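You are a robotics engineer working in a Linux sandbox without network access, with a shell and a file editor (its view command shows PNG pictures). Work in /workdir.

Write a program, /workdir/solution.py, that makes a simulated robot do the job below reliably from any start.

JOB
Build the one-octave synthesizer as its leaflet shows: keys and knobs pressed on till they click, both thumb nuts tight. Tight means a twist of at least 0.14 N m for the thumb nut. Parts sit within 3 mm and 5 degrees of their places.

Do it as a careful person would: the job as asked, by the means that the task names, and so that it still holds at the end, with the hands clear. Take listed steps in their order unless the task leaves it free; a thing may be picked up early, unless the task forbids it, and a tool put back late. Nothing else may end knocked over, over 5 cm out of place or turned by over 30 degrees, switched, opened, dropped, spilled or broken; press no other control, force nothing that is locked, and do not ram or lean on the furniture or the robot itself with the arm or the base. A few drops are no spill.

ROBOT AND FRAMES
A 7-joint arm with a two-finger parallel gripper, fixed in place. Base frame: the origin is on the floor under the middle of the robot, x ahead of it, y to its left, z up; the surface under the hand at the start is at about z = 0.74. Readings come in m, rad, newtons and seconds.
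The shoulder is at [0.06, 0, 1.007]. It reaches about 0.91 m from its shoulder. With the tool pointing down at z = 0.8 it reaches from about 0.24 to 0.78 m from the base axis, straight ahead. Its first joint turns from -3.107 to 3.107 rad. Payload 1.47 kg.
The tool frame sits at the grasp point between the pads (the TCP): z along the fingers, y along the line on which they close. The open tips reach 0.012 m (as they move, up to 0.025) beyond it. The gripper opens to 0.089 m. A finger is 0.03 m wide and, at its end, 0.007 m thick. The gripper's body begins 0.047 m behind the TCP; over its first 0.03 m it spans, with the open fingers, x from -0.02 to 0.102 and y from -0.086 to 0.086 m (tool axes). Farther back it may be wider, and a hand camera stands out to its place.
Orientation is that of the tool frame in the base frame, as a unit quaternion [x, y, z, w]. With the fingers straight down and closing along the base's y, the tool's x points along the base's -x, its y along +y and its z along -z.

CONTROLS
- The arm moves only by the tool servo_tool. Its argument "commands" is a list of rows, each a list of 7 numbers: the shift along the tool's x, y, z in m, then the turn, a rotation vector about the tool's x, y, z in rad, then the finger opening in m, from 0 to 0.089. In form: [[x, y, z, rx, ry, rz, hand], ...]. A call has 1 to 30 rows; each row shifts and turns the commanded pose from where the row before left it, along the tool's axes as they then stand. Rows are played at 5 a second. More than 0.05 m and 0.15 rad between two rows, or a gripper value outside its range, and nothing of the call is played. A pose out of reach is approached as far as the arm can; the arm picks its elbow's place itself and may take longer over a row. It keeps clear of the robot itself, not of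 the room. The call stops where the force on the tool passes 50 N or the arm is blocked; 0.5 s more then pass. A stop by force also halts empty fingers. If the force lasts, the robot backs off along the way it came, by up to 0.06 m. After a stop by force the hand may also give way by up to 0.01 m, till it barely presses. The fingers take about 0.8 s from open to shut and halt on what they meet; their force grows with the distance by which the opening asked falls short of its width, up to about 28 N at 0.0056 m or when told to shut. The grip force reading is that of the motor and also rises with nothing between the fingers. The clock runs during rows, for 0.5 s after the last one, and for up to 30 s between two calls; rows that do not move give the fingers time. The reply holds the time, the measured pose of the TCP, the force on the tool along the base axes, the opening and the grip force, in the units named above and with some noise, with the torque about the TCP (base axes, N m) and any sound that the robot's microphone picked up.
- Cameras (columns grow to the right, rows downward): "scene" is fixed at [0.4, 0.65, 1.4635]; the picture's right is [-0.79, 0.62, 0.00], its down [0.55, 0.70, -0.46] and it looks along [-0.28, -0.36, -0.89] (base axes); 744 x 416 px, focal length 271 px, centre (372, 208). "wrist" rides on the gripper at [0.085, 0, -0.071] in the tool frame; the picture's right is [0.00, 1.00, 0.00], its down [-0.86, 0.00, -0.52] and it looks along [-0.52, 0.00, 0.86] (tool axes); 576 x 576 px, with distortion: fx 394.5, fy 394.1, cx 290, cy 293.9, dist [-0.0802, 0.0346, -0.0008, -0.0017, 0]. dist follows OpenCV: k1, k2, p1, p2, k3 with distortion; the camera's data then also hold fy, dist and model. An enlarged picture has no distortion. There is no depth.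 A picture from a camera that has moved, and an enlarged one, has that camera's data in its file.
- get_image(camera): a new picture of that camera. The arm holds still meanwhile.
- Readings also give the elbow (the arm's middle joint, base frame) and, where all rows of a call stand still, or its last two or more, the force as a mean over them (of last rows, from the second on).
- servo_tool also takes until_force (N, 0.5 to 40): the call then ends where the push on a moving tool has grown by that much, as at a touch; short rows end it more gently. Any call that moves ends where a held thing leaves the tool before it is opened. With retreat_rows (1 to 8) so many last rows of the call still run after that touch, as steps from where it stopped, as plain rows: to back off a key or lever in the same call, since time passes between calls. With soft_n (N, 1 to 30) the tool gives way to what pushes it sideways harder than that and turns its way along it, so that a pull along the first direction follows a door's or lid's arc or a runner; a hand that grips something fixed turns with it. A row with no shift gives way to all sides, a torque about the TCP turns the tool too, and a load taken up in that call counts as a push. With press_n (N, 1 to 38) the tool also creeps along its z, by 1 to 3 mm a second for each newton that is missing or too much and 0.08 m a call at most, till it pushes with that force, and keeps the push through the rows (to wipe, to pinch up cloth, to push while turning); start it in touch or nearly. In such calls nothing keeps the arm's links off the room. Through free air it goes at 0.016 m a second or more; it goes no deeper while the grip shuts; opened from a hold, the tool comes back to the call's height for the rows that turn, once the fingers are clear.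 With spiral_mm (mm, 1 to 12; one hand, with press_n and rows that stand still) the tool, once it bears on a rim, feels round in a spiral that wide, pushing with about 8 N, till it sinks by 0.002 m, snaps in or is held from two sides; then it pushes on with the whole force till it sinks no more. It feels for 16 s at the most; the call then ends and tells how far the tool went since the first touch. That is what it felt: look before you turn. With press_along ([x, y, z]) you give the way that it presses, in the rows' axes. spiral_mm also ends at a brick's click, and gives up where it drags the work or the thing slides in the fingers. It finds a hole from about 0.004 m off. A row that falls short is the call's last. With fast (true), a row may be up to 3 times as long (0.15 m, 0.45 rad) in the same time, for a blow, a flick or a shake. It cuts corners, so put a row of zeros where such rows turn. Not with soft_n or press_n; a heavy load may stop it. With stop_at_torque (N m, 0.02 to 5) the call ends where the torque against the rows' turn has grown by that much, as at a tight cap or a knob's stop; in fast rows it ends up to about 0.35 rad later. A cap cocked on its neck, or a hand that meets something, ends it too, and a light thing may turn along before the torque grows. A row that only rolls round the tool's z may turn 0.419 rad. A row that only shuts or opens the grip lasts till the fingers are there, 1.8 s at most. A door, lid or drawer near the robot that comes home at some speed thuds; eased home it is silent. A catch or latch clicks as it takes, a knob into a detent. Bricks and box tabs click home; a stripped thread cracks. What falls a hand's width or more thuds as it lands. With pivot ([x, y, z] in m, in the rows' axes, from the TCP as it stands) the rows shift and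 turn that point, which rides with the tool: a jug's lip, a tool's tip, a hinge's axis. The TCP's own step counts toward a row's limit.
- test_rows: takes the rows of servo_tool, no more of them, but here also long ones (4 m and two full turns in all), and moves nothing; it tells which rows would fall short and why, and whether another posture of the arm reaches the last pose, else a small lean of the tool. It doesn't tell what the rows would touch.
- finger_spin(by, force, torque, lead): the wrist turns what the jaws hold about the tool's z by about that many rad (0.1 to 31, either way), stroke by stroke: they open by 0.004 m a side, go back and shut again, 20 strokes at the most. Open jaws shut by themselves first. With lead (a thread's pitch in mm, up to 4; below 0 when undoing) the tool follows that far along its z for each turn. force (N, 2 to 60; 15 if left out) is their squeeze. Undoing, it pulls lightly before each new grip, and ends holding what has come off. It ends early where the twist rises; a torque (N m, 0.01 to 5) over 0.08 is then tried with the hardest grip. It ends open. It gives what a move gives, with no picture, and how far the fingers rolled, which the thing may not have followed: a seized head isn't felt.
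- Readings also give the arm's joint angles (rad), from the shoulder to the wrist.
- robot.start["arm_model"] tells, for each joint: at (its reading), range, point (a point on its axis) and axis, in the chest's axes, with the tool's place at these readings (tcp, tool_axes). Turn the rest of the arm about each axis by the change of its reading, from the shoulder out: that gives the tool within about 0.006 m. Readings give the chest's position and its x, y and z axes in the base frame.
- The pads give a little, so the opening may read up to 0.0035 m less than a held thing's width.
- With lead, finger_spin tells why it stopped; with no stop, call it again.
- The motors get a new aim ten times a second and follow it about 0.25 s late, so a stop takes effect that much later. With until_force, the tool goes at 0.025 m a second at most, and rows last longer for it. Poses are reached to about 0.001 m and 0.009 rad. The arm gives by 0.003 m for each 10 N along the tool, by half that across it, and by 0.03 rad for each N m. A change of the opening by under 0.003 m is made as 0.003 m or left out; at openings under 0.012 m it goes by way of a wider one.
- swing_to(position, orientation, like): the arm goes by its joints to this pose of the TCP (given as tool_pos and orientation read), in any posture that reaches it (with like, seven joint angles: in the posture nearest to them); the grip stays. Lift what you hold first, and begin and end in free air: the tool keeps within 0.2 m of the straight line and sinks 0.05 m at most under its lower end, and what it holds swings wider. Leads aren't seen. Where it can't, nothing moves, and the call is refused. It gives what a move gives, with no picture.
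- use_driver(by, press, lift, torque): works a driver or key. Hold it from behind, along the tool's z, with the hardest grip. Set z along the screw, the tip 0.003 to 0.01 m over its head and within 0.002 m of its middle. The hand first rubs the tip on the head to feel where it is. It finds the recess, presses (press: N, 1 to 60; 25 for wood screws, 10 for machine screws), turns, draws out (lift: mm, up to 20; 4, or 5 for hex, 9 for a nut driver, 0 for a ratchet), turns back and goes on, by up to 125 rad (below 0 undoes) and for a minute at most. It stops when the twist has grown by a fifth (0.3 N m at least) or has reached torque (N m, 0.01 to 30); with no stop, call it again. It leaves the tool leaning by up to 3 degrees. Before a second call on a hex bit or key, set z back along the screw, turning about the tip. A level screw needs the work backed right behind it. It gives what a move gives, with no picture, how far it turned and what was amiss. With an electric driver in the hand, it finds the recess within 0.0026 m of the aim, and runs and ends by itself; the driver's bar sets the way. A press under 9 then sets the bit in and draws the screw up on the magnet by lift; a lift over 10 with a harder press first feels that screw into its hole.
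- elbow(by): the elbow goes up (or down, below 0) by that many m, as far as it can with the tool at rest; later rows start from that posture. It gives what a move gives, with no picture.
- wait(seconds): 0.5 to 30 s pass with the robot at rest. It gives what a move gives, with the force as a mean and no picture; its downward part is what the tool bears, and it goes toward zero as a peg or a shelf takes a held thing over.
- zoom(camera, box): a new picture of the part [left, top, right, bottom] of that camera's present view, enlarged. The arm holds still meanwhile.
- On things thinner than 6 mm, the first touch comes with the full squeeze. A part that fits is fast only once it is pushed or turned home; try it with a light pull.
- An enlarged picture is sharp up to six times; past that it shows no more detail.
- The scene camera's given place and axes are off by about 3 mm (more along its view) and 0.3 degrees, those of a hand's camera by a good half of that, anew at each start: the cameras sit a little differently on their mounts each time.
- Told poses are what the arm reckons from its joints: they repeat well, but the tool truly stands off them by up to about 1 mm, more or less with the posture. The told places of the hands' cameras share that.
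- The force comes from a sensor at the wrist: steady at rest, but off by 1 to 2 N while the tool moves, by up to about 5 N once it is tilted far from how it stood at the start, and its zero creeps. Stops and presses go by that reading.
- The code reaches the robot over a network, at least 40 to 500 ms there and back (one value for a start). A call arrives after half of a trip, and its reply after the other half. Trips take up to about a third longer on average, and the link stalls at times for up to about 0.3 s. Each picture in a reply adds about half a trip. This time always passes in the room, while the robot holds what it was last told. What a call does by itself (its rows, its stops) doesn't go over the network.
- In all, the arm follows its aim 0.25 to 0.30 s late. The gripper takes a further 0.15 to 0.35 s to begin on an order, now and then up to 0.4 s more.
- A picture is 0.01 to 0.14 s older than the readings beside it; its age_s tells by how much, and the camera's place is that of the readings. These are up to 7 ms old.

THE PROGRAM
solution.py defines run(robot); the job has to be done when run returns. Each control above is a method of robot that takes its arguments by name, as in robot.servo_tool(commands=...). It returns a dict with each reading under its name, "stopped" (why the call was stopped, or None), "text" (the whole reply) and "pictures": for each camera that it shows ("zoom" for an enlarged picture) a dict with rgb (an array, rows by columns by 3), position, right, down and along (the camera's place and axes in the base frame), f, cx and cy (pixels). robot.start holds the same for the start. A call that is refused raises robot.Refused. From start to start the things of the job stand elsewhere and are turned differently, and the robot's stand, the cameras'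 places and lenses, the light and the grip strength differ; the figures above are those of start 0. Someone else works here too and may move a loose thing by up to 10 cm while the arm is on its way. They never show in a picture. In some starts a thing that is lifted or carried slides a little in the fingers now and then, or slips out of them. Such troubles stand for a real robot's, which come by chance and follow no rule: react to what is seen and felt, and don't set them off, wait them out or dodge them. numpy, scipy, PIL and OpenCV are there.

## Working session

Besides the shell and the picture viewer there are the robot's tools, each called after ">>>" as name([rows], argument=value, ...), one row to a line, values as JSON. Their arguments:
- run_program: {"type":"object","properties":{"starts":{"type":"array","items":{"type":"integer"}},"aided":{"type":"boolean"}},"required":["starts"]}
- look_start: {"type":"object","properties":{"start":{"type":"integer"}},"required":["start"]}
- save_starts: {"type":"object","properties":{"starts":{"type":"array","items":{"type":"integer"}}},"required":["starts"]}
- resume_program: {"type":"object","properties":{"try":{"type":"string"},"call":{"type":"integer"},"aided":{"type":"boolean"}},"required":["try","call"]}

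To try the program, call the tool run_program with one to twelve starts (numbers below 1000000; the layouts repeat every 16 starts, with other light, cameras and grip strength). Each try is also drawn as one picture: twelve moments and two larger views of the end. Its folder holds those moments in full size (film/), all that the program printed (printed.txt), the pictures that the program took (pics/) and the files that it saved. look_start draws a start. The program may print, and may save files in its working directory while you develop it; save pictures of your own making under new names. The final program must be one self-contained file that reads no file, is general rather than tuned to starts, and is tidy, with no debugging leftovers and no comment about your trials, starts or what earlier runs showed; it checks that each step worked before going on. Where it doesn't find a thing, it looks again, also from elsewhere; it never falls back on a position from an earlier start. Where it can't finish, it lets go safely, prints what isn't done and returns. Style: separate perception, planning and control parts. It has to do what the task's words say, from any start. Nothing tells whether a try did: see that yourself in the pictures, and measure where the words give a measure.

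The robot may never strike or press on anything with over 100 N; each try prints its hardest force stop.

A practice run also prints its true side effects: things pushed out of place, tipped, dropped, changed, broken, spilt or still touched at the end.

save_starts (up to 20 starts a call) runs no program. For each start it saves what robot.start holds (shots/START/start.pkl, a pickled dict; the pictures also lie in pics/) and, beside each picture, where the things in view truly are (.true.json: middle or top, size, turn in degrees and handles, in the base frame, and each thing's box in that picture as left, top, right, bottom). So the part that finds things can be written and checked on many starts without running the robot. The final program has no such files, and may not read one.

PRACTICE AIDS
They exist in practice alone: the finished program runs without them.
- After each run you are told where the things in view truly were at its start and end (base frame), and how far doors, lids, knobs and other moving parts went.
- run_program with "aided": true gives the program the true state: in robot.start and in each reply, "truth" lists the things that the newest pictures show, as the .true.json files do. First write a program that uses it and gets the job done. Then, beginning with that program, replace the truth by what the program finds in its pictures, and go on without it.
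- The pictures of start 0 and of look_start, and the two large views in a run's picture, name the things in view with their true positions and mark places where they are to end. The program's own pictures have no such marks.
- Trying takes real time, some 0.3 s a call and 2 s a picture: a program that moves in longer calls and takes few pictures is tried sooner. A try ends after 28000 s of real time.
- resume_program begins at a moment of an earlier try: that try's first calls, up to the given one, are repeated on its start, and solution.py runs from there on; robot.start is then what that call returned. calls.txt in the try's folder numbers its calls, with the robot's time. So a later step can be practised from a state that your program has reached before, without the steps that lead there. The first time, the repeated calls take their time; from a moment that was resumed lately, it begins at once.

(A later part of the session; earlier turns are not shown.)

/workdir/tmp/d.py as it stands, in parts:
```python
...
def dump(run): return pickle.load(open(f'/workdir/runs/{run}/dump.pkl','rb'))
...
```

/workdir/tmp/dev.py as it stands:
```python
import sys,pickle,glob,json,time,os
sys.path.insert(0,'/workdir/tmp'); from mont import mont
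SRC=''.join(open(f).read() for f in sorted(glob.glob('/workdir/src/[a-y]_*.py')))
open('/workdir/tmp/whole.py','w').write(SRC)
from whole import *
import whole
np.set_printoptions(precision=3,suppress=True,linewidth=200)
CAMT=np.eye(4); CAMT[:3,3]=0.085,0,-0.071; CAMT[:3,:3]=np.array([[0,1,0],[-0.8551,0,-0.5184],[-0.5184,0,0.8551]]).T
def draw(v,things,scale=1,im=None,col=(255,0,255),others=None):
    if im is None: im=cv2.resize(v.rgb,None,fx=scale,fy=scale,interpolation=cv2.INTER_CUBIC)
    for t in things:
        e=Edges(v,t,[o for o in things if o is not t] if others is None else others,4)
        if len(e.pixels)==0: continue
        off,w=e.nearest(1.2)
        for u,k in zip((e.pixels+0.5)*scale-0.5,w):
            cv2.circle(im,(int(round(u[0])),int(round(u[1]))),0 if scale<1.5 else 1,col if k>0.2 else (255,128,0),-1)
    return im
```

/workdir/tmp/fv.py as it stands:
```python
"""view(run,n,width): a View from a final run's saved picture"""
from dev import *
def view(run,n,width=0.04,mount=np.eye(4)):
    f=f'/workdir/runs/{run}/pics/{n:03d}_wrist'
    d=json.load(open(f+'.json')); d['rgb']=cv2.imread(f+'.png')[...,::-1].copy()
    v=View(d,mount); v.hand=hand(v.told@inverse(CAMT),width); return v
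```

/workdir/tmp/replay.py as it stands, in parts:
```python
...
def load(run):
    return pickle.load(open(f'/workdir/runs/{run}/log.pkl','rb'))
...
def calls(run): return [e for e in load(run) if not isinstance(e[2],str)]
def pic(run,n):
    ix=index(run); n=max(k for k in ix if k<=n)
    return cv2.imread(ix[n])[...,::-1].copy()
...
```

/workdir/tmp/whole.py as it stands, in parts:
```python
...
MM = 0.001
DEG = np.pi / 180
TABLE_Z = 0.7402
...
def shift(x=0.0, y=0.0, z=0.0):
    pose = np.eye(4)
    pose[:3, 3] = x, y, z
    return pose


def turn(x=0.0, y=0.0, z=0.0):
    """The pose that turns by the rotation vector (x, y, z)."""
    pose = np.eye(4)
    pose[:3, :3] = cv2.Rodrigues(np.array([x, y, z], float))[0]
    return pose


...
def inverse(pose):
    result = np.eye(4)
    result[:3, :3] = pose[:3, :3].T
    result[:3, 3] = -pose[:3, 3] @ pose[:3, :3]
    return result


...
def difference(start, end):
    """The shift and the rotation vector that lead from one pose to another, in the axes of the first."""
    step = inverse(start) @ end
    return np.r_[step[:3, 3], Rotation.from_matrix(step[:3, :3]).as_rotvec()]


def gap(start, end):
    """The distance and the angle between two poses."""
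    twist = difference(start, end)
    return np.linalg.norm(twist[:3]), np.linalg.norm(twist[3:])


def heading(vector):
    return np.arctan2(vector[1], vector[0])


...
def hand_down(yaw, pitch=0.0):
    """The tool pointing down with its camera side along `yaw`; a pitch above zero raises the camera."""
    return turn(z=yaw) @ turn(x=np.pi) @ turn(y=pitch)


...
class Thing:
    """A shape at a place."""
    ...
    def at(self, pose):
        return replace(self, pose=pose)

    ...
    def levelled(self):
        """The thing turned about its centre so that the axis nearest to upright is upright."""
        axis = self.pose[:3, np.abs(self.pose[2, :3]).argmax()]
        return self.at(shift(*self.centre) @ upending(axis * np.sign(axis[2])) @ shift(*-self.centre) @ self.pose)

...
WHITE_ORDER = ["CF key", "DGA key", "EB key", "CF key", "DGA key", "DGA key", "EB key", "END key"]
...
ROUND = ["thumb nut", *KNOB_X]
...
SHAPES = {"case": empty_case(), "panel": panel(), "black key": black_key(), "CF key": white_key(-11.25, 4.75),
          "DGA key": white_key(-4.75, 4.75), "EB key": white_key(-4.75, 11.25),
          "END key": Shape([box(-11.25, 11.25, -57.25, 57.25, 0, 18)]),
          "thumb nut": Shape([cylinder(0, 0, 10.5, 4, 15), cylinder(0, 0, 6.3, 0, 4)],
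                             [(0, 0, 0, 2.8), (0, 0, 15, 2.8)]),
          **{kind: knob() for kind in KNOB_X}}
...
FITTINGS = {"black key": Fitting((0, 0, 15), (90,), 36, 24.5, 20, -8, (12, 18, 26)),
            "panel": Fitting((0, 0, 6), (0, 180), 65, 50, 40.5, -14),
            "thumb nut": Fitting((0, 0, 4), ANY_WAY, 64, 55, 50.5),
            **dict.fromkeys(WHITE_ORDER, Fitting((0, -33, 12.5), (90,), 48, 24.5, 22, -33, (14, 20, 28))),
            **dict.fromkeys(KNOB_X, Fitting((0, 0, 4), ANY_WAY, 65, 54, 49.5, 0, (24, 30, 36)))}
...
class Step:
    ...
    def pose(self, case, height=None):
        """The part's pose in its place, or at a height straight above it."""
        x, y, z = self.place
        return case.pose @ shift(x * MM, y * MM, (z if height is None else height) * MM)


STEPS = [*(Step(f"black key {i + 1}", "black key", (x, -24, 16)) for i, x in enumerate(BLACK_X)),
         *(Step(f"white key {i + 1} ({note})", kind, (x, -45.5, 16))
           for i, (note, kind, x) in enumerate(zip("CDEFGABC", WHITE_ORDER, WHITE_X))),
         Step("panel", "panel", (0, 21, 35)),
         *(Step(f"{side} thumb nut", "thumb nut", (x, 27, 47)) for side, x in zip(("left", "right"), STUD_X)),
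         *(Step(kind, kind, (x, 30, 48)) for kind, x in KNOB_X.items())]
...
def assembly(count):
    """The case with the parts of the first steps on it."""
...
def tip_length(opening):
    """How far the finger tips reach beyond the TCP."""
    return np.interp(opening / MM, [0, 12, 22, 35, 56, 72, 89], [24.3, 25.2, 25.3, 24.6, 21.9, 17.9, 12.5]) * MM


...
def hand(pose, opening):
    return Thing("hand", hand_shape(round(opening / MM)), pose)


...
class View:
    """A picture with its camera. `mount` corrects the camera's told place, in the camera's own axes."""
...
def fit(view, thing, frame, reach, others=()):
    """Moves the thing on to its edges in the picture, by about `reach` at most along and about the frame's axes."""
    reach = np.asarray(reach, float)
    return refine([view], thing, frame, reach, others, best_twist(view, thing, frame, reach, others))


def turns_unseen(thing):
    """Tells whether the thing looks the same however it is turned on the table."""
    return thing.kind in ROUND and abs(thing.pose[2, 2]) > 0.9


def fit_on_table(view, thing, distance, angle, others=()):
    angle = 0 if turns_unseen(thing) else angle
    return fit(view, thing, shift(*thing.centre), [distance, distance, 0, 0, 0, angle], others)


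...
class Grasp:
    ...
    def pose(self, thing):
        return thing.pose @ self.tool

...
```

>>> run_program(starts=[2016,2017,2019], aided=true)

```text
start 2016: the program ran to its end; ended at 2053 s after 1102 calls; force stops 0; side effects: none; picture: runs/038_start2016/film.png
truly, at the start (base frame, m): knob panel middle [0.607, 0.066, 0.746], turned -45.0 degrees; black piano key middle [0.47, 0.176, 0.746], turned 155.0 degrees; black piano key middle [0.521, 0.247, 0.746], turned -167.0 degrees; black piano key middle [0.554, 0.316, 0.746], turned -115.0 degrees; black piano key middle [0.768, 0.143, 0.746], turned 33.0 degrees; black piano key middle [0.348, 0.176, 0.746], turned -66.0 degrees; white cf piano key middle [0.062, 0.656, 0.749], turned -86.0 degrees; white dga piano key middle [0.071, 0.537, 0.749], turned 149.0 degrees; white eb piano key middle [0.188, 0.439, 0.749], turned -56.0 degrees; white cf piano key middle [-0.038, 0.544, 0.749], turned -50.0 degrees; white dga piano key middle [0.169, 0.725, 0.749], turned 49.0 degrees; white dga piano key middle [0.333, 0.592, 0.749], turned -160.0 degrees; white eb piano key middle [0.249, 0.668, 0.749], turned -51.0 degrees; white end piano key middle [0.111, 0.474, 0.749], turned -65.0 degrees; thumb nut middle [0.182, 0.538, 0.747], turned -133.0 degrees; red knob middle [0.722, 0.248, 0.749], turned 101.0 degrees
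truly, at the end (base frame, m): knob panel middle [0.389, 0.403, 0.781], turned -45.0 degrees; black piano key middle [0.375, 0.355, 0.77], turned -45.0 degrees; black piano key middle [0.358, 0.371, 0.77], turned -45.0 degrees; black piano key middle [0.325, 0.404, 0.77], turned -45.0 degrees; black piano key middle [0.391, 0.338, 0.77], turned -45.0 degrees; black piano key middle [0.308, 0.421, 0.77], turned -45.0 degrees; white cf piano key middle [0.284, 0.414, 0.765], turned -45.0 degrees; white dga piano key middle [0.351, 0.347, 0.765], turned -45.0 degrees; white eb piano key middle [0.318, 0.38, 0.765], turned -45.0 degrees; white cf piano key middle [0.334, 0.364, 0.765], turned -45.0 degrees; white dga piano key middle [0.368, 0.331, 0.765], turned -45.0 degrees; white dga piano key middle [0.301, 0.397, 0.765], turned -44.0 degrees; white eb piano key middle [0.384, 0.314, 0.765], turned -45.0 degrees; white end piano key middle [0.401, 0.298, 0.765], turned -45.0 degrees; thumb nut middle [0.318, 0.482, 0.794], turned -88.0 degrees; thumb nut middle [0.469, 0.332, 0.794], turned 159.0 degrees
red knob: the red knob isn't where it was seen | The synthesizer is built. | cpu 121.917071443

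start 2017: the program ran to its end; ended at 2028 s after 1076 calls; force stops 0; side effects: none; picture: runs/038_start2017/film.png
truly, at the start (base frame, m): knob panel middle [0.735, -0.035, 0.746], turned 115.0 degrees; black piano key middle [0.636, -0.094, 0.746], turned 57.0 degrees; black piano key middle [0.563, -0.035, 0.746], turned -45.0 degrees; black piano key middle [0.604, 0.315, 0.746], turned 77.0 degrees; black piano key middle [0.372, 0.141, 0.746], turned -29.0 degrees; black piano key middle [0.508, 0.038, 0.746], turned 117.0 degrees; white cf piano key middle [0.48, 0.557, 0.749], turned -40.0 degrees; white dga piano key middle [0.202, 0.401, 0.749], turned -44.0 degrees; white eb piano key middle [0.257, 0.226, 0.749], turned -131.0 degrees; white cf piano key middle [0.118, 0.423, 0.749], turned 95.0 degrees; white dga piano key middle [0.323, 0.544, 0.749], turned -25.0 degrees; white dga piano key middle [0.308, 0.341, 0.749], turned -42.0 degrees; white eb piano key middle [0.19, 0.593, 0.749], turned -40.0 degrees; white end piano key middle [0.261, 0.391, 0.749], turned -52.0 degrees; thumb nut middle [0.668, 0.261, 0.747], turned -157.0 degrees; thumb nut middle [0.545, 0.379, 0.747], turned 178.0 degrees
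truly, at the end (base frame, m): knob panel middle [0.495, 0.297, 0.781], turned -45.0 degrees; black piano key middle [0.48, 0.249, 0.77], turned -45.0 degrees; black piano key middle [0.464, 0.265, 0.77], turned -45.0 degrees; black piano key middle [0.497, 0.232, 0.77], turned -46.0 degrees; black piano key middle [0.414, 0.315, 0.77], turned -45.0 degrees; black piano key middle [0.431, 0.299, 0.77], turned -45.0 degrees; white cf piano key middle [0.39, 0.308, 0.765], turned -45.0 degrees; white dga piano key middle [0.457, 0.242, 0.765], turned -45.0 degrees; white eb piano key middle [0.423, 0.275, 0.765], turned -45.0 degrees; white cf piano key middle [0.44, 0.258, 0.765], turned -45.0 degrees; white dga piano key middle [0.473, 0.225, 0.765], turned -45.0 degrees; white dga piano key middle [0.407, 0.292, 0.765], turned -45.0 degrees; white eb piano key middle [0.49, 0.208, 0.765], turned -45.0 degrees; white end piano key middle [0.506, 0.192, 0.765], turned -45.0 degrees; thumb nut middle [0.575, 0.226, 0.794], turned -167.0 degrees; thumb nut middle [0.425, 0.377, 0.794], turned -170.0 degrees
left thumb nut: the fingers didn't get the thumb nut | The synthesizer is built. | cpu 117.29143844800001

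start 2019: the program ran to its end; ended at 1990 s after 1033 calls; force stops 0; side effects: none; picture: runs/038_start2019/film.png
truly, at the start (base frame, m): knob panel middle [0.58, 0.166, 0.746], turned -49.0 degrees; black piano key middle [0.262, 0.3, 0.746], turned 31.0 degrees; black piano key middle [0.569, 0.037, 0.746], turned 114.0 degrees; black piano key middle [0.809, 0.278, 0.746], turned -123.0 degrees; black piano key middle [0.703, 0.194, 0.746], turned -131.0 degrees; black piano key middle [0.708, 0.027, 0.746], turned -43.0 degrees; white cf piano key middle [0.336, 0.591, 0.749], turned -46.0 degrees; white dga piano key middle [0.135, 0.569, 0.749], turned -109.0 degrees; white eb piano key middle [0.221, 0.705, 0.749], turned -45.0 degrees; white cf piano key middle [0.055, 0.494, 0.749], turned -132.0 degrees; white dga piano key middle [0.292, 0.713, 0.749], turned -39.0 degrees; white dga piano key middle [0.373, 0.542, 0.749], turned -48.0 degrees; white eb piano key middle [0.301, 0.638, 0.749], turned -39.0 degrees; white end piano key middle [0.166, 0.427, 0.749], turned 153.0 degrees; thumb nut middle [0.407, 0.177, 0.747], turned -36.0 degrees; thumb nut middle [0.338, 0.223, 0.747], turned 161.0 degrees
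truly, at the end (base frame, m): knob panel middle [0.461, 0.403, 0.781], turned -46.0 degrees; black piano key middle [0.38, 0.422, 0.77], turned -45.0 degrees; black piano key middle [0.429, 0.372, 0.77], turned -46.0 degrees; black piano key middle [0.446, 0.355, 0.77], turned -45.0 degrees; black piano key middle [0.396, 0.405, 0.77], turned -45.0 degrees; black piano key middle [0.462, 0.338, 0.77], turned -46.0 degrees; white cf piano key middle [0.356, 0.415, 0.765], turned -45.0 degrees; white dga piano key middle [0.422, 0.348, 0.765], turned -45.0 degrees; white eb piano key middle [0.455, 0.315, 0.765], turned -45.0 degrees; white cf piano key middle [0.405, 0.365, 0.765], turned -45.0 degrees; white dga piano key middle [0.439, 0.331, 0.765], turned -45.0 degrees; white dga piano key middle [0.372, 0.398, 0.765], turned -45.0 degrees; white eb piano key middle [0.389, 0.382, 0.765], turned -45.0 degrees; white end piano key middle [0.472, 0.298, 0.765], turned -46.0 degrees; thumb nut middle [0.54, 0.332, 0.794], turned -55.0 degrees; thumb nut middle [0.39, 0.483, 0.794], turned 144.0 degrees
The synthesizer is built. | cpu 89.473317674
```

```bash
cd /workdir/tmp && cat > t61.py <<'E'
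from dev import *
from replay import calls
import re
rows=[]
for run in sorted(os.listdir('/workdir/runs')):
    if run[:3] not in('021','023','024','025','027','028','029','038') or not os.path.exists(f'/workdir/runs/{run}/dump.pkl'): continue
    D=pickle.load(open(f'/workdir/runs/{run}/dump.pkl','rb')); L=calls(run)
    for d in D:
        if d['who'] in('inspect','see_gripped') and d['out'][0].endswith(' key') and d['out'][0]!='black key':
            t=Thing(d['out'][0],SHAPES[d['out'][0]],d['out'][2])
            tr=L[d['n']][2].get('truth')
            if not tr or not t.upright or not t.grounded: continue
            c=[np.array(x['middle']) for x in tr if 'white' in x['name']]
            if not c: continue
            e=min((t.centre-x for x in c),key=np.linalg.norm)@t.pose[:3,:3]*1000
            rows.append((run,d['n'],d['who'],t.kind,d['support'],e))
print(len(rows), tr[0])
for who in('inspect','see_gripped'):
    E=np.array([r[5] for r in rows if r[2]==who]); print(who,len(E),np.median(E,0),np.percentile(np.abs(E-np.median(E,0)),[50,90,97,99],axis=0))
for r in rows:
    if abs(r[5][1])>1.8 and r[4]>0.5: print(r)
E
python3 t61.py
```

```text
Traceback (most recent call last):
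  File "/workdir/tmp/t61.py", line 13, in <module>
    c=[np.array(x['middle']) for x in tr if 'white' in x['name']]
                ~^^^^^^^^^^
KeyError: 'middle'
```

```bash
cd /workdir/tmp && python3 -c "
from replay import calls
L=calls('038_start2019'); print([x for x in L[0][2]['truth'] if 'white' in str(x)][:1])"
```

```text
[{'name': 'white cf piano key', 'centre': [0.336, 0.591, 0.749], 'size': [0.022, 0.115, 0.018], 'yaw': -46.0, 'tilt': 0, 'foot_top_z': [0.74, 0.758]}]
```

```bash
cd /workdir/tmp && sed -i "s/x\['middle'\]/x['centre']/; s/, tr\[0\])/)/" t61.py && python3 t61.py
```

```text
1048
inspect 550 [0.094 0.055 0.2  ] [[0.386 0.426 0.   ]
 [1.014 1.123 0.   ]
 [1.377 1.704 0.   ]
 [1.738 3.641 0.   ]]
see_gripped 498 [ 0.092 -0.156  0.2  ] [[0.388 0.505 0.   ]
 [1.02  1.264 0.   ]
 [1.513 1.949 0.   ]
 [3.575 2.712 0.   ]]
('021_start43', 713, 'see_gripped', 'EB key', 0.9207920792079208, array([ 0.64 , -1.891,  0.2  ]))
('024_start52', 430, 'see_gripped', 'DGA key', 0.9174311926605505, array([-0.12 , -1.939,  0.2  ]))
('024_start52', 522, 'see_gripped', 'CF key', 0.898989898989899, array([ 0.331, -2.294,  0.2  ]))
('024_start52', 633, 'see_gripped', 'EB key', 0.8979591836734694, array([-0.118, -2.542,  0.2  ]))
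('025_start49', 564, 'see_gripped', 'DGA key', 0.9351851851851852, array([ 0.566, -1.85 ,  0.2  ]))
('027_start60', 938, 'inspect', 'END key', 0.8455882352941176, array([-0.072,  4.96 ,  0.2  ]))
('027_start60', 944, 'see_gripped', 'END key', 0.7692307692307693, array([-0.099,  5.953,  0.2  ]))
('028_start1062', 516, 'see_gripped', 'EB key', 0.9, array([0.589, 1.906, 0.2  ]))
('028_start1063', 456, 'see_gripped', 'EB key', 0.900990099009901, array([-0.834, -1.837,  0.2  ]))
('028_start1063', 530, 'inspect', 'DGA key', 0.9151515151515152, array([ 0.946, -2.067,  0.2  ]))
('028_start1063', 536, 'see_gripped', 'DGA key', 0.9310344827586207, array([ 1.048, -2.285,  0.2  ]))
('028_start1063', 553, 'see_gripped', 'DGA key', 0.8818181818181818, array([ 0.987, -2.028,  0.2  ]))
('028_start1063', 725, 'inspect', 'END key', 0.6848484848484848, array([-1.584, -7.335,  0.2  ]))
('028_start1063', 731, 'see_gripped', 'END key', 0.8131868131868132, array([-1.5  , -8.141,  0.2  ]))
('028_start1069', 408, 'see_gripped', 'CF key', 0.8712871287128713, array([0.111, 2.682, 0.2  ]))
('028_start1069', 440, 'inspect', 'DGA key', 0.9375, array([-0.1  , -1.803,  0.2  ]))
('028_start1069', 701, 'inspect', 'END key', 0.9852941176470589, array([-0.514,  2.009,  0.2  ]))
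('028_start1069', 707, 'see_gripped', 'END key', 0.8901098901098901, array([-0.65 ,  2.278,  0.2  ]))
('028_start1073', 524, 'see_gripped', 'CF key', 0.86, array([ 0.568, -2.008,  0.2  ]))
('028_start1073', 632, 'inspect', 'EB key', 0.918918918918919, array([1.203, 2.113, 0.2  ]))
('028_start1073', 638, 'see_gripped', 'EB key', 0.898989898989899, array([1.413, 2.551, 0.2  ]))
('029_start1077', 645, 'inspect', 'CF key', 0.9324324324324325, array([-0.879,  1.991,  0.2  ]))
('029_start1077', 839, 'inspect', 'CF key', 0.9864864864864865, array([0.166, 2.307, 0.2  ]))
('029_start1077', 845, 'see_gripped', 'CF key', 0.87, array([0.417, 1.822, 0.2  ]))
('029_start1077', 1116, 'inspect', 'EB key', 1.0, array([0.121, 2.359, 0.2  ]))
('029_start1077', 1157, 'inspect', 'END key', 1.0, array([0.296, 2.379, 0.2  ]))
('029_start1077', 1163, 'see_gripped', 'END key', 0.8901098901098901, array([0.277, 2.425, 0.2  ]))
('038_start2017', 684, 'see_gripped', 'END key', 0.8804347826086957, array([-0.253,  1.99 ,  0.2  ]))
```

```bash
cd /workdir/tmp && cat > dv.py <<'E'
from dev import *
from replay import calls,pic
import functools
@functools.cache
def dump(run): return pickle.load(open(f'/workdir/runs/{run}/dump.pkl','rb'))
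L_=functools.cache(calls)
def dview(run,pv):
    p=dict(L_(run)[pv['n']][2]['pictures']['wrist'],rgb=pic(run,pv['n']))
    v=View(p,pv['mount']); v.hand=hand(pv['hand'],pv['opening']); return v
def dthing(t):
    if t[0]=='leaflet': return None
    sh=SHAPES[t[0]]
    if t[0]=='case' and t[1]!=len(sh.solids): sh=next(assembly(i) for i in range(30) if len(assembly(i).solids)==t[1])
    return Thing(t[0],sh,t[2])
E
cat > t62.py <<'E'
from dv import *
ims=[]
for run,n in (('027_start60',938),('027_start60',944),('028_start1063',725),('028_start1063',731)):
    d=[d for d in dump(run) if d['n']==n and 'out' in d][0]
    v=dview(run,d['view']); a,b=dthing(d['thing']),dthing(d['out'])
    print(run,n,d['support'],(b.centre-a.centre)@a.pose[:3,:3]*1000)
    im=draw(v,[b],1.6); ims.append(im[0:720,260:660])
cv2.imwrite('m.png',np.hstack(ims)[...,::-1])
E
python3 t62.py
```

```text
027_start60 938 0.8455882352941176 [0.218 5.422 0.   ]
027_start60 944 0.7692307692307693 [-0.013  0.992  0.   ]
028_start1063 725 0.6848484848484848 [-0.24  -6.909  0.   ]
028_start1063 731 0.8131868131868132 [ 0.06  -0.801  0.   ]
```

View /workdir/tmp/m.png

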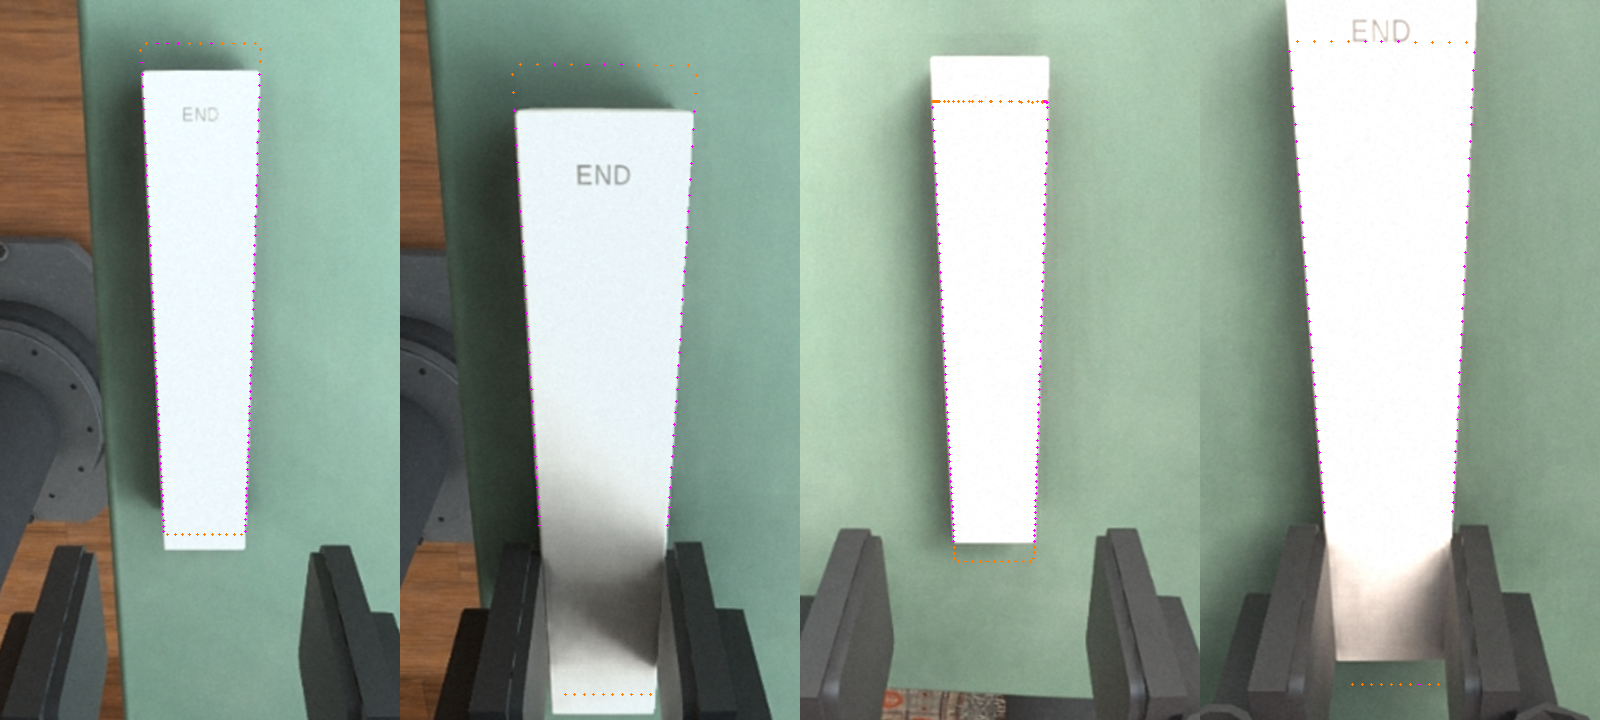

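```bash
cd /workdir/tmp && nproc && cat > t63.py <<'E'
from dv import *
from multiprocessing import Pool
cv2.setNumThreads(1)
def own(view, thing, distance, angle, others=()):
    angle = 0 if turns_unseen(thing) else angle
    along = heading(thing.pose[:3, np.abs(thing.pose[2, :3]).argmin()])
    return fit(view, thing, shift(*thing.centre) @ turn(z=along), [distance, distance, 0, 0, 0, angle], others)
def job(run):
    out=[]
    for d in dump(run):
        if d['who']!='inspect' or d['support']<0.55: continue
        a,b=dthing(d['thing']),dthing(d['out'])
        if a.kind!=b.kind or not a.grounded or gap(a.pose,b.pose)[1]>0.3: continue
        tr=L_(run)[d['n']][2].get('truth')
        if not tr: continue
        c=min((np.array(x['centre']) for x in tr),key=lambda c:np.linalg.norm(c-b.centre))
        if np.linalg.norm(c-b.centre)>0.012: continue
        v=dview(run,d['view']); oth=[o for o in map(dthing,d['others']) if o]
        r0=fit_on_table(v,a,0.01,8*DEG,oth)
        r1=own(v,a,0.01,8*DEG,oth)
        r2=own(v,r1.thing,0.008,1*DEG,oth)
        r3=own(v,r0.thing,0.008,1*DEG,oth)
        out.append((run,d['n'],a.kind,[(np.linalg.norm((r.thing.centre-c)[:2])*1000,r.support) for r in (r0,r1,r2,r3)]))
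    return out
runs=[r for r in sorted(os.listdir('/workdir/runs')) if r[:3] in('023','024','025','027','028','029','038') and os.path.exists(f'/workdir/runs/{r}/dump.pkl')]
with Pool(os.cpu_count()) as p: R=sum(p.map(job,runs,1),[])
pickle.dump(R,open('t63.pkl','wb'))
for name,sel in (('white',lambda k:k in WHITE_ORDER),('black',lambda k:k=='black key'),('panel',lambda k:k=='panel'),('round',lambda k:k in ROUND)):
    E=np.array([r[3] for r in R if sel(r[2])]); print(name,len(E),'mean',E[:,:,0].mean(0),'>2.6',(E[:,:,0]>2.6).sum(0),'supp',E[:,:,1].mean(0))
for r in R:
    e=np.array(r[3])
    if np.ptp(e[:,0])>1.0: print(r[:3],e[:,0].round(1),e[:,1].round(2))
E
time python3 t63.py
```

```text
2
white 485 mean [0.839 0.825 0.821 0.81 ] >2.6 [6 5 4 3] supp [0.963 0.964 0.964 0.964]
black 508 mean [0.961 0.983 0.982 0.963] >2.6 [3 4 5 4] supp [0.921 0.921 0.921 0.921]
panel 66 mean [0.859 0.86  0.858 0.865] >2.6 [2 2 2 2] supp [0.962 0.962 0.962 0.962]
round 157 mean [0.856 0.856 0.878 0.878] >2.6 [0 0 1 1] supp [0.954 0.953 0.955 0.955]
('023_start49', 818, 'EB key') [4.2 5.2 5.2 4.2] [0.73 0.72 0.73 0.72]
('023_start51', 740, 'CF key') [3.2 4.2 4.2 2. ] [0.68 0.68 0.66 0.68]
('024_start52', 382, 'CF key') [0.2 1.4 1.5 1.5] [0.88 0.92 0.92 0.92]
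('024_start52', 517, 'CF key') [1.6 1.6 0.5 0.5] [0.92 0.92 0.89 0.89]
('027_start58', 466, 'black key') [ 1.2 10.  10.   1.2] [0.68 0.39 0.4  0.73]
('027_start60', 938, 'END key') [5.  0.5 0.5 0.5] [0.85 0.92 0.92 0.92]
('027_start60', 1081, 'thumb nut') [1.  1.  4.4 4.4] [0.55 0.55 0.78 0.78]
('028_start1063', 725, 'END key') [7.5 1.6 1.6 1.6] [0.68 0.92 0.92 0.92]
('028_start1072', 750, 'END key') [1.2 0.2 0.2 0.2] [0.92 0.92 0.92 0.92]
('029_start1077', 908, 'CF key') [3.  4.7 4.6 3. ] [0.93 0.89 0.9  0.93]
('029_start1077', 1154, 'END key') [1.3 2.3 1.3 1.3] [0.92 0.92 0.92 0.92]
('029_start1080', 614, 'DGA key') [1.4 2.7 1.4 1.3] [0.85 0.79 0.88 0.88]
('038_start2016', 440, 'CF key') [1.4 0.3 0.3 0.3] [0.87 0.91 0.91 0.91]
real	5m4.467s
user	9m44.030s
sys	0m14.260s
```

```bash
cd /workdir/tmp && cat > t64.py <<'E'
from dv import *
from fv import view
def own(view, thing, distance, angle, others=()):
    along = heading(thing.pose[:3, np.abs(thing.pose[2, :3]).argmin()])
    return fit(view, thing, shift(*thing.centre) @ turn(z=along), [distance, distance, 0, 0, 0, angle], others)
ims=[]
for run,n,m,kind in (('037_start2016',758,764,'EB key'),('037_start2017',437,443,'CF key'),('037_start2019',762,768,'END key')):
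    mount=[d for d in dump('038'+run[3:]) if 'view' in d][-1]['view']['mount']
    v=view(run,n,0.04,mount); w=view(run,m,0.0225,mount)
    G=shift(*np.array(FITTINGS[kind].pinch)*MM)@hand_down(90*DEG)@shift(z=-tip_length(0.0225))
    def th(tool):
        P=tool@inverse(G); P[2,3]=TABLE_Z; return Thing(kind,SHAPES[kind],P).levelled()
    g=th(shift(z=-0.022)@v.hand.pose@shift(z=0.028)); real=th(w.hand.pose)
    r0=fit_on_table(v,g,0.01,8*DEG); r3=own(v,r0.thing,0.008,DEG); r4=own(v,real,0.008,DEG); r5=own(w,real,0.008,DEG)
    print(run,[((t.centre-g.centre)@g.pose[:3,:3]*1000).round(1)[:2] for t in (real,r0.thing,r3.thing,r4.thing,r5.thing)],r0.support,r3.support,r4.support,r5.support)
    ims+=[draw(v,[real],1.3)[0:620,220:480],draw(w,[real],1.3)[0:620,220:480]]
cv2.imwrite('m.png',np.hstack(ims)[...,::-1])
E
ls ../runs/037_start2017/pics | grep '^4[34].*png'; python3 t64.py
```

```text
430_wrist.png
433_wrist.png
437_wrist.png
443_wrist.png
449_wrist.png
037_start2016 [array([ 0.5, -4.6]), array([ 1.3, -0.2]), array([ 1.3, -0.8]), array([ 1.3, -0.8]), array([ 0.8, -0.5])] 0.8716216216216216 0.9256756756756757 0.9256756756756757 0.96875
037_start2017 [array([0.7, 0.6]), array([0.6, 0.7]), array([ 0.6, -0.1]), array([ 0.6, -0.1]), array([0.9, 0.4])] 0.9256756756756757 0.9864864864864865 0.9797297297297297 0.86
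037_start2019 [array([ 0.8, -5.8]), array([-0.1, -5.8]), array([-0.1, -5.8]), array([-0.1, -5.8]), array([ 0.7, -5.4])] 0.9454545454545454 0.9454545454545454 0.9454545454545454 0.8901098901098901
```

View /workdir/tmp/m.png

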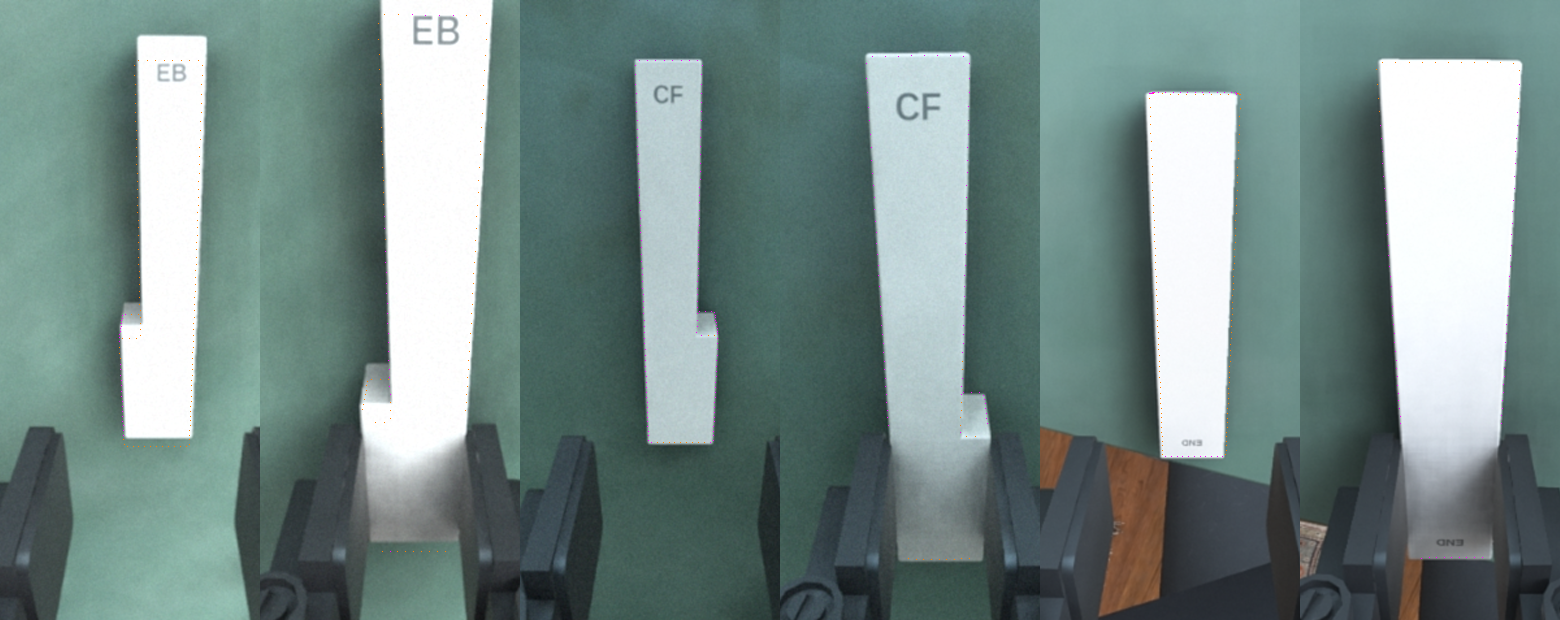

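```bash
cd /workdir/tmp && cat > t65.py <<'E'
from dv import *
from fv import view
run='037_start2017'; D=dump('038_start2017')
mount=[d for d in D if 'view' in d][-1]['view']['mount']
cs=[d for d in D if d['who']=='see_case' and dthing(d['out']).shape is not None]
case=[dthing(d['out']) for d in cs if d['out'][1]==len(assembly(5).solids)][-1]
kind='CF key'
w=view(run,443,0.0225,mount)
G=shift(*np.array(FITTINGS[kind].pinch)*MM)@hand_down(90*DEG)@shift(z=-tip_length(0.0225))
P=w.hand.pose@inverse(G); P[2,3]=TABLE_Z; t=Thing(kind,SHAPES[kind],P).levelled()
t=fit_on_table(w,t,0.002,0.02).thing; held=inverse(w.hand.pose)@t.pose
ims=[]
ns=sorted(int(os.path.basename(f).split('_')[0]) for f in glob.glob(f'/workdir/runs/{run}/pics/*_wrist.png'))
for n in [n for n in ns if 449<=n<=575]:
    v=view(run,n,0.0225,mount); k=t.at(v.hand.pose@held)
    r=fit(v,case,case.pose,[0.004,0.004,0.0015,0,0,0.024],[k])
    p=inverse(r.thing.pose)@k.pose
    print(n,'case',(difference(case.pose,r.thing.pose)*[1e3,1e3,1e3,57,57,57]).round(1),round(r.support,2),'key off',(p[:3,3]*1000-STEPS[5].place).round(1))
    if n in (452,462,479,524): ims.append(np.clip(draw(v,[r.thing,k],1.3)[0:560,130:620].astype(float)*1.6,0,255).astype(np.uint8))
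cv2.imwrite('m.png',np.hstack(ims)[...,::-1])
E
python3 t65.py
```

```text
449 case [-0.1  0.  -0.1  0.   0.   0. ] 0.79 key off [ 0.5 -0.4 62. ]
452 case [-0.   0.3  0.   0.   0.  -0.1] 0.74 key off [-0.5 -1.  31.2]
461 case [ 0.4  0.1 -0.1  0.   0.  -0.1] 0.73 key off [-0.  -0.  12.4]
465 case [ 0.1 -0.1 -0.1  0.   0.  -0.1] 0.78 key off [ 0.2 -1.2 29.2]
469 case [-0.   0.2 -0.2  0.   0.  -0. ] 0.64 key off [-0.1 -1.3  5.4]
475 case [ 0.3  0.  -0.1  0.   0.  -0.1] 0.75 key off [ 0.2 -1.  29.3]
484 case [ 0.1 -0.2 -0.6  0.   0.   0.1] 0.63 key off [-0.2 -1.5  6. ]
488 case [-0.1 -0.  -0.4  0.   0.  -0.1] 0.74 key off [ 0.  -2.9 26.6]
497 case [-0.1  0.1 -0.4  0.   0.   0.1] 0.63 key off [-0.1 -2.   4.7]
502 case [ 0.  -0.1 -0.4  0.   0.  -0. ] 0.76 key off [-0.1 -2.5 26.6]
511 case [ 0.   0.1 -0.5  0.   0.  -0. ] 0.66 key off [ 0.2 -1.9  8.5]
515 case [-0.1 -0.1 -0.6  0.   0.  -0.1] 0.72 key off [-0.2 -3.6 25.1]
524 case [ 0.1  0.1 -0.6  0.   0.  -0.1] 0.64 key off [-0.6 -3.4  4.1]
536 case [-0.8  1.1  0.1  0.   0.   0.5] 0.63 key off [-111.2   99.3   34.1]
542 case [ 2.2 -1.1  0.2  0.   0.   0.2] 0.7 key off [-115.2  100.   -16.7]
547 case [-0.1  0.1 -0.1  0.   0.   0. ] 0.79 key off [ 0.3  0.7 61.3]
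550 case [ 0.1  0.2  0.1  0.   0.  -0. ] 0.77 key off [ 0.2  0.  32.1]
557 case [-0.   0.3  0.1  0.   0.  -0. ] 0.66 key off [ 0.1 -0.4  6.5]
561 case [ 0.2  0.  -0.   0.   0.  -0. ] 0.75 key off [ 0.5 -0.7 31. ]
570 case [-0.1  0.3 -0.1  0.   0.  -0. ] 0.65 key off [ 0.2 -0.7  6.1]
```

View /workdir/tmp/m.png

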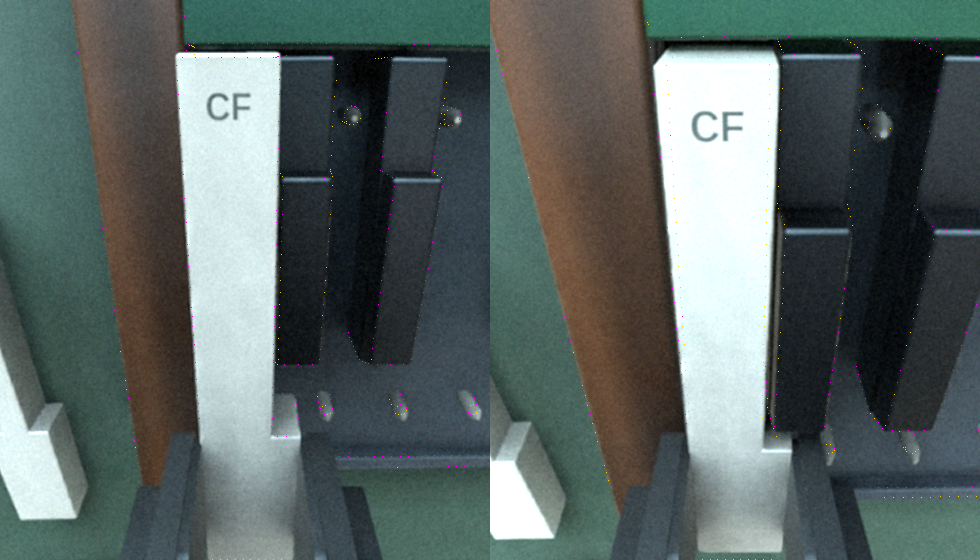

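```bash
cd /workdir && sed -n 84,118p src/e_plan.py && sed -n 290,480p src/e_plan.py
```

```text
def lowest(things):
    """The height of the things' lowest point above the table."""
    return min(thing.corners[:, 2].min() for thing in things) - TABLE_Z


def carried(tool, opening, held):
    """The hand at a pose, with what it holds; the pose of `held` is in the tool's frame."""
    return [hand(tool, opening)] + ([held.at(tool @ held.pose)] if held else [])


@dataclass
class Grasp:
    tool: np.ndarray  # the tool's pose in the part's frame
    width: float  # of what lies between the pads
    middle: np.ndarray  # of what lies between the pads, in the part's frame
    cost: float
    up: np.ndarray = None  # the part's axis that is to point up when it is set down; None to fit it at once
    skew: tuple = (0, 0, 0)  # the turn that the closing fingers give the part, about its own axes
    opening: float = 0.0
    slide: np.ndarray = None  # for a part that is only touched on top: how far it is drawn along

    @property
    def least_width(self):
        """The smallest opening that the fingers may read with the part between them."""
        return max(0.006, self.width - 0.004 - 0.06 * np.linalg.norm(self.skew))

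    def pose(self, thing):
        return thing.pose @ self.tool

    def turned(self, thing, share=1.0):
        return thing.at(thing.pose @ shift(*self.middle) @ turn(*np.multiply(share, self.skew)) @ shift(*-self.middle))


    def _first_feasible(self, thing, grasps, obstacles, room):
        for grasp in sorted(grasps, key=lambda g: g.cost + self._awkwardness(thing.pose @ g.tool)):
            for slack in (0.016, 0.009, 0.005) if room < 0.002 else (0.016, 0.009):
                grasp = replace(grasp, opening=min(grasp.width + slack, 0.089))
                tool = grasp.pose(thing)
                movers = [hand(tool, grasp.opening)]
                if lowest(movers) > 0.0005 and self.has_room(thing, grasp, obstacles, room):
                    if clearance(movers, [thing], 0.01) > 0.001 and self._accessible(tool, obstacles):
                        return grasp
                    break
        return None

    def useful_grasp(self, thing, obstacles, room=0.003):
        """A grasp for fitting an upright part, or for righting one that isn't."""
        if thing.upright:
            grasps = fitting_grasps(thing)
        else:
            grasps = (thing.kind == "panel" and panel_grasps(thing)) or righting_grasps(thing)
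        return self._first_feasible(thing, grasps, obstacles, room)

    def moving_grasp(self, thing, obstacles):
        choices = [panel_grasps(thing)] * (thing.kind == "panel") + [moving_grasps(thing)]
        found = (self._first_feasible(thing, grasps, obstacles, room) for grasps in choices for room in (0.003, 0.001))
        return next(filter(None, found), None)

    def sliding_touch(self, thing, world):
        """For a part that is hemmed in: a touch on its top, and the way in which it is drawn into the open."""
        obstacles, points = world.obstacles(without=thing), thing.points
        relief, underside = Relief(obstacles), points[:, 2].min()
        around = 0.015 * np.array([turn(z=yaw)[:3, :1].T for yaw in np.arange(8) * 45 * DEG])

        def cost(way):
            path, surroundings, ground = ((relief.height(points + offset) - underside) / 0.005
                                          for offset in (np.linspace([way / 4], [way], 4), way + around, way))
            return (6 * np.clip(path, 0.5, 1).mean() + np.clip(surroundings, 0, 1).mean()
                    + 0.2 * np.clip(-ground, 0, 4).mean() + 3 * np.linalg.norm(way))

        ways = [length * turn(z=yaw)[:3, 0] for length in (0.03, 0.05) for yaw in np.arange(24) * 15 * DEG]
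        ways = [way for way in ways if world.table.margin(thing.centre + way) > 0.04]
        grasps = sorted(touches(thing), key=lambda grasp: grasp.cost + self._awkwardness(grasp.pose(thing)))
        for way, grasp in product(sorted(ways, key=cost)[:8], grasps):
            tool = grasp.pose(thing)
            if (clearance([hand(shift(*share * way) @ tool, 0.0) for share in (0, 0.5, 1)], obstacles) > 0.001
                    and self.has_room(thing, grasp, obstacles, 0.001) and self._accessible(tool, obstacles)):
                return replace(grasp, slide=way)
        return None

    def next_pick(self, world, kind):
        """The part to take next, and how, in order to get one of this kind fitted."""
        for thing in world.loose:
            if not thing.grounded:
                grasp = self.moving_grasp(thing, world.obstacles(without=thing))
                if world.doubts(thing) in ((2, 4) if grasp else range(4)):
                    grasp = self.sliding_touch(thing, world) or grasp
                if grasp:
                    return thing, grasp
        parts = [thing for thing in world.loose if thing.kind == kind and thing.grounded]
        parts.sort(key=lambda thing: (not thing.upright, np.linalg.norm(thing.centre - world.case.centre)))
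        fresh = [thing for thing in parts if world.doubts(thing) < 2]
        choices = (self.useful_grasp, fresh), (self.moving_grasp, fresh + parts), (self.useful_grasp, parts)
        for choose, things in choices:
            for thing in things:
                if grasp := choose(thing, world.obstacles(without=thing)):
                    return thing, grasp
        for thing in parts:
            if grasp := self.moving_grasp(thing, world.fixtures):
                fingers = hand(grasp.pose(thing), grasp.opening)
                for other in world.loose:
                    if other is not thing and clearance([fingers], [other]) < 0.004:
                        if aside := self.moving_grasp(other, world.obstacles(without=other)):
                            self.crowded += [thing.centre, other.centre]
                            return other, aside
        for thing in parts:  # up against the leaflet, the margin that its shape has is done without
            others = [other.at(other.pose @ shift(y=0.01)) if other is world.leaflet else other
                      for other in world.obstacles(without=thing)]
            if grasp := self.sliding_touch(thing, world) or self.moving_grasp(thing, others):
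                return thing, grasp
        return None, None

    def set_down(self, world, held, up, tool_now):
        """A pose of the tool that lays the held part, with its axis `up` upward, where it is easy to take again."""
        obstacles, reach = world.obstacles(), self.kinematics
        rest = held.at(upending(up))
        size = np.linalg.norm(held.shape.high - held.shape.low) / 2
        spots = [reach.polar(radius, bearing, 0.01) for radius in np.arange(0.32, 0.65, 0.03)
                 for bearing in np.arange(-2.2, 2.2, 0.03 / radius)]
        spots = [spot for spot in spots if world.table.margin(spot) > size + 0.03]

        def cost(spot):
            room = min(thing.distance([spot]) for thing in obstacles)
            detour = np.linalg.norm(spot - tool_now[:3, 3]) + 0.5 * np.linalg.norm(spot - world.case.centre)
            crowding = sum(np.linalg.norm(place - spot) < size + 0.05 for place in self.crowded)
            return detour + 8 * max(0.0, min(size, 0.06) + 0.025 - room) + 0.3 * crowding

        opening, second_best = min(np.ptp(held.corners[:, 1]) + 0.012, 0.089), (None, None)
        for spot in sorted(spots, key=cost)[:120:2]:
            tools = [self._gentlest(lying(rest, *spot[:2], yaw).pose @ inverse(held.pose), held, opening)
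                     for yaw in np.arange(0, 360, 20) * DEG]
            for tool in sorted(tools, key=lambda tool: self._awkwardness(tool) + 0.2 * gap(tool, tool_now)[1]):
                goal = tipped_flat(held.at(tool @ held.pose))
                if (clearance([goal], obstacles) > 0.012 and clearance([hand(tool, opening)], obstacles) > 0.006
                        and self._accessible(tool, obstacles)):
                    if self.useful_grasp(goal, obstacles, 0.006):
                        return goal, tool
                    second_best = second_best if second_best[0] else (goal, tool)
        return second_best

    @staticmethod
    def _gentlest(tool, held, opening):
        """Eases a steep pitch by as much as the part rights by itself, and lets it just clear the table."""
        pitch = np.arctan2(tool[2, 0], -tool[2, 2])
        limit = (22 if held.kind in ROUND else 8) * DEG * (np.ptp(held.at(tool @ held.pose).corners[:, 2]) < 0.06)
        ease = np.clip(np.clip(pitch, -27 * DEG, 57 * DEG) - pitch, -limit, limit)
        tool = tool @ shift(*held.centre) @ turn(y=ease) @ shift(*-held.centre)
        return shift(z=0.0007 - lowest(carried(tool, opening, held) + [hand(tool, opening - 0.012)])) @ tool

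    def viewpoint(self, point, distance, yaw, pitch, obstacles):
        """A pose from which the camera has the point a little above the picture's middle; None if it is blocked."""
        tool = hand_down(yaw, pitch)
        camera = tool @ self.camera
        tool = shift(*point - transform(camera, (0, -0.2 * distance, distance))) @ tool
        free = clearance([hand(tool, 0.089)], obstacles + [STAND], 0.04) > 0.03
        return tool if free and self.posture(tool, obstacles) is not None else None

    def overhead(self, point, distance, obstacles, veer=0.0):
        """A viewpoint as nearly straight above a point as the arm and the obstacles allow."""
        level = np.arcsin(-self.camera[0, 2])
        for lean, farther, aside in product((0, 0.15, 0.3, -0.2, 0.45), (1, 1.25), (veer, 0, 0.6, -0.6)):
            yaw = self.kinematics.bearing(point) + aside
            if (tool := self.viewpoint(point, distance * farther, yaw, level + lean, obstacles)) is not None:
                return tool
        return None

    def route(self, joints, start, goal, opening, held, obstacles):
        """Poses with joint angles between which the arm can swing: above the start, on the way, above the goal."""
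        def raised(tool, height):
            return shift(z=max(0.0, height - lowest(carried(tool, opening, held)))) @ tool

        def drawn_in(tool):
            inward = max(0.0, self.kinematics.radius(tool[:3, 3]) - 0.5)
            return shift(*-inward * turn(z=self.kinematics.bearing(tool[:3, 3]))[:3, 0]) @ tool

        for height, detour in product((0.045, 0.07, 0.1, 0.15, 0.22, 0.34), (False, True)):
            first, last = raised(start, height), raised(goal, height)
            poses = [drawn_in(first), drawn_in(last), last] if detour else [last]
            postures = [self.kinematics.solve(pose) for pose in poses]
            if any(posture is None for posture in postures):
                continue
            begin = self.kinematics.follow(joints, first)
            swings = zip([begin] + postures, postures)
            if begin is not None and all(self._swing_is_free(*swing, opening, held, obstacles) for swing in swings):
                return first, list(zip(poses, postures))
        return None, None

    def _swing_is_free(self, start, end, opening, held, obstacles):
        for joints in np.linspace(start, end, 3 + int(np.abs((end - start) * (16, 16, 8, 12, 6, 6, 4)).max())):
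            movers = carried(self.kinematics.forward(joints)[0], opening, held)
            if lowest(movers) < 0.03 or clearance(movers, obstacles, 0.02) < 0.015:
                return False
            if not self._arm_is_free(joints, obstacles[:2]):
                return False
        return True
```

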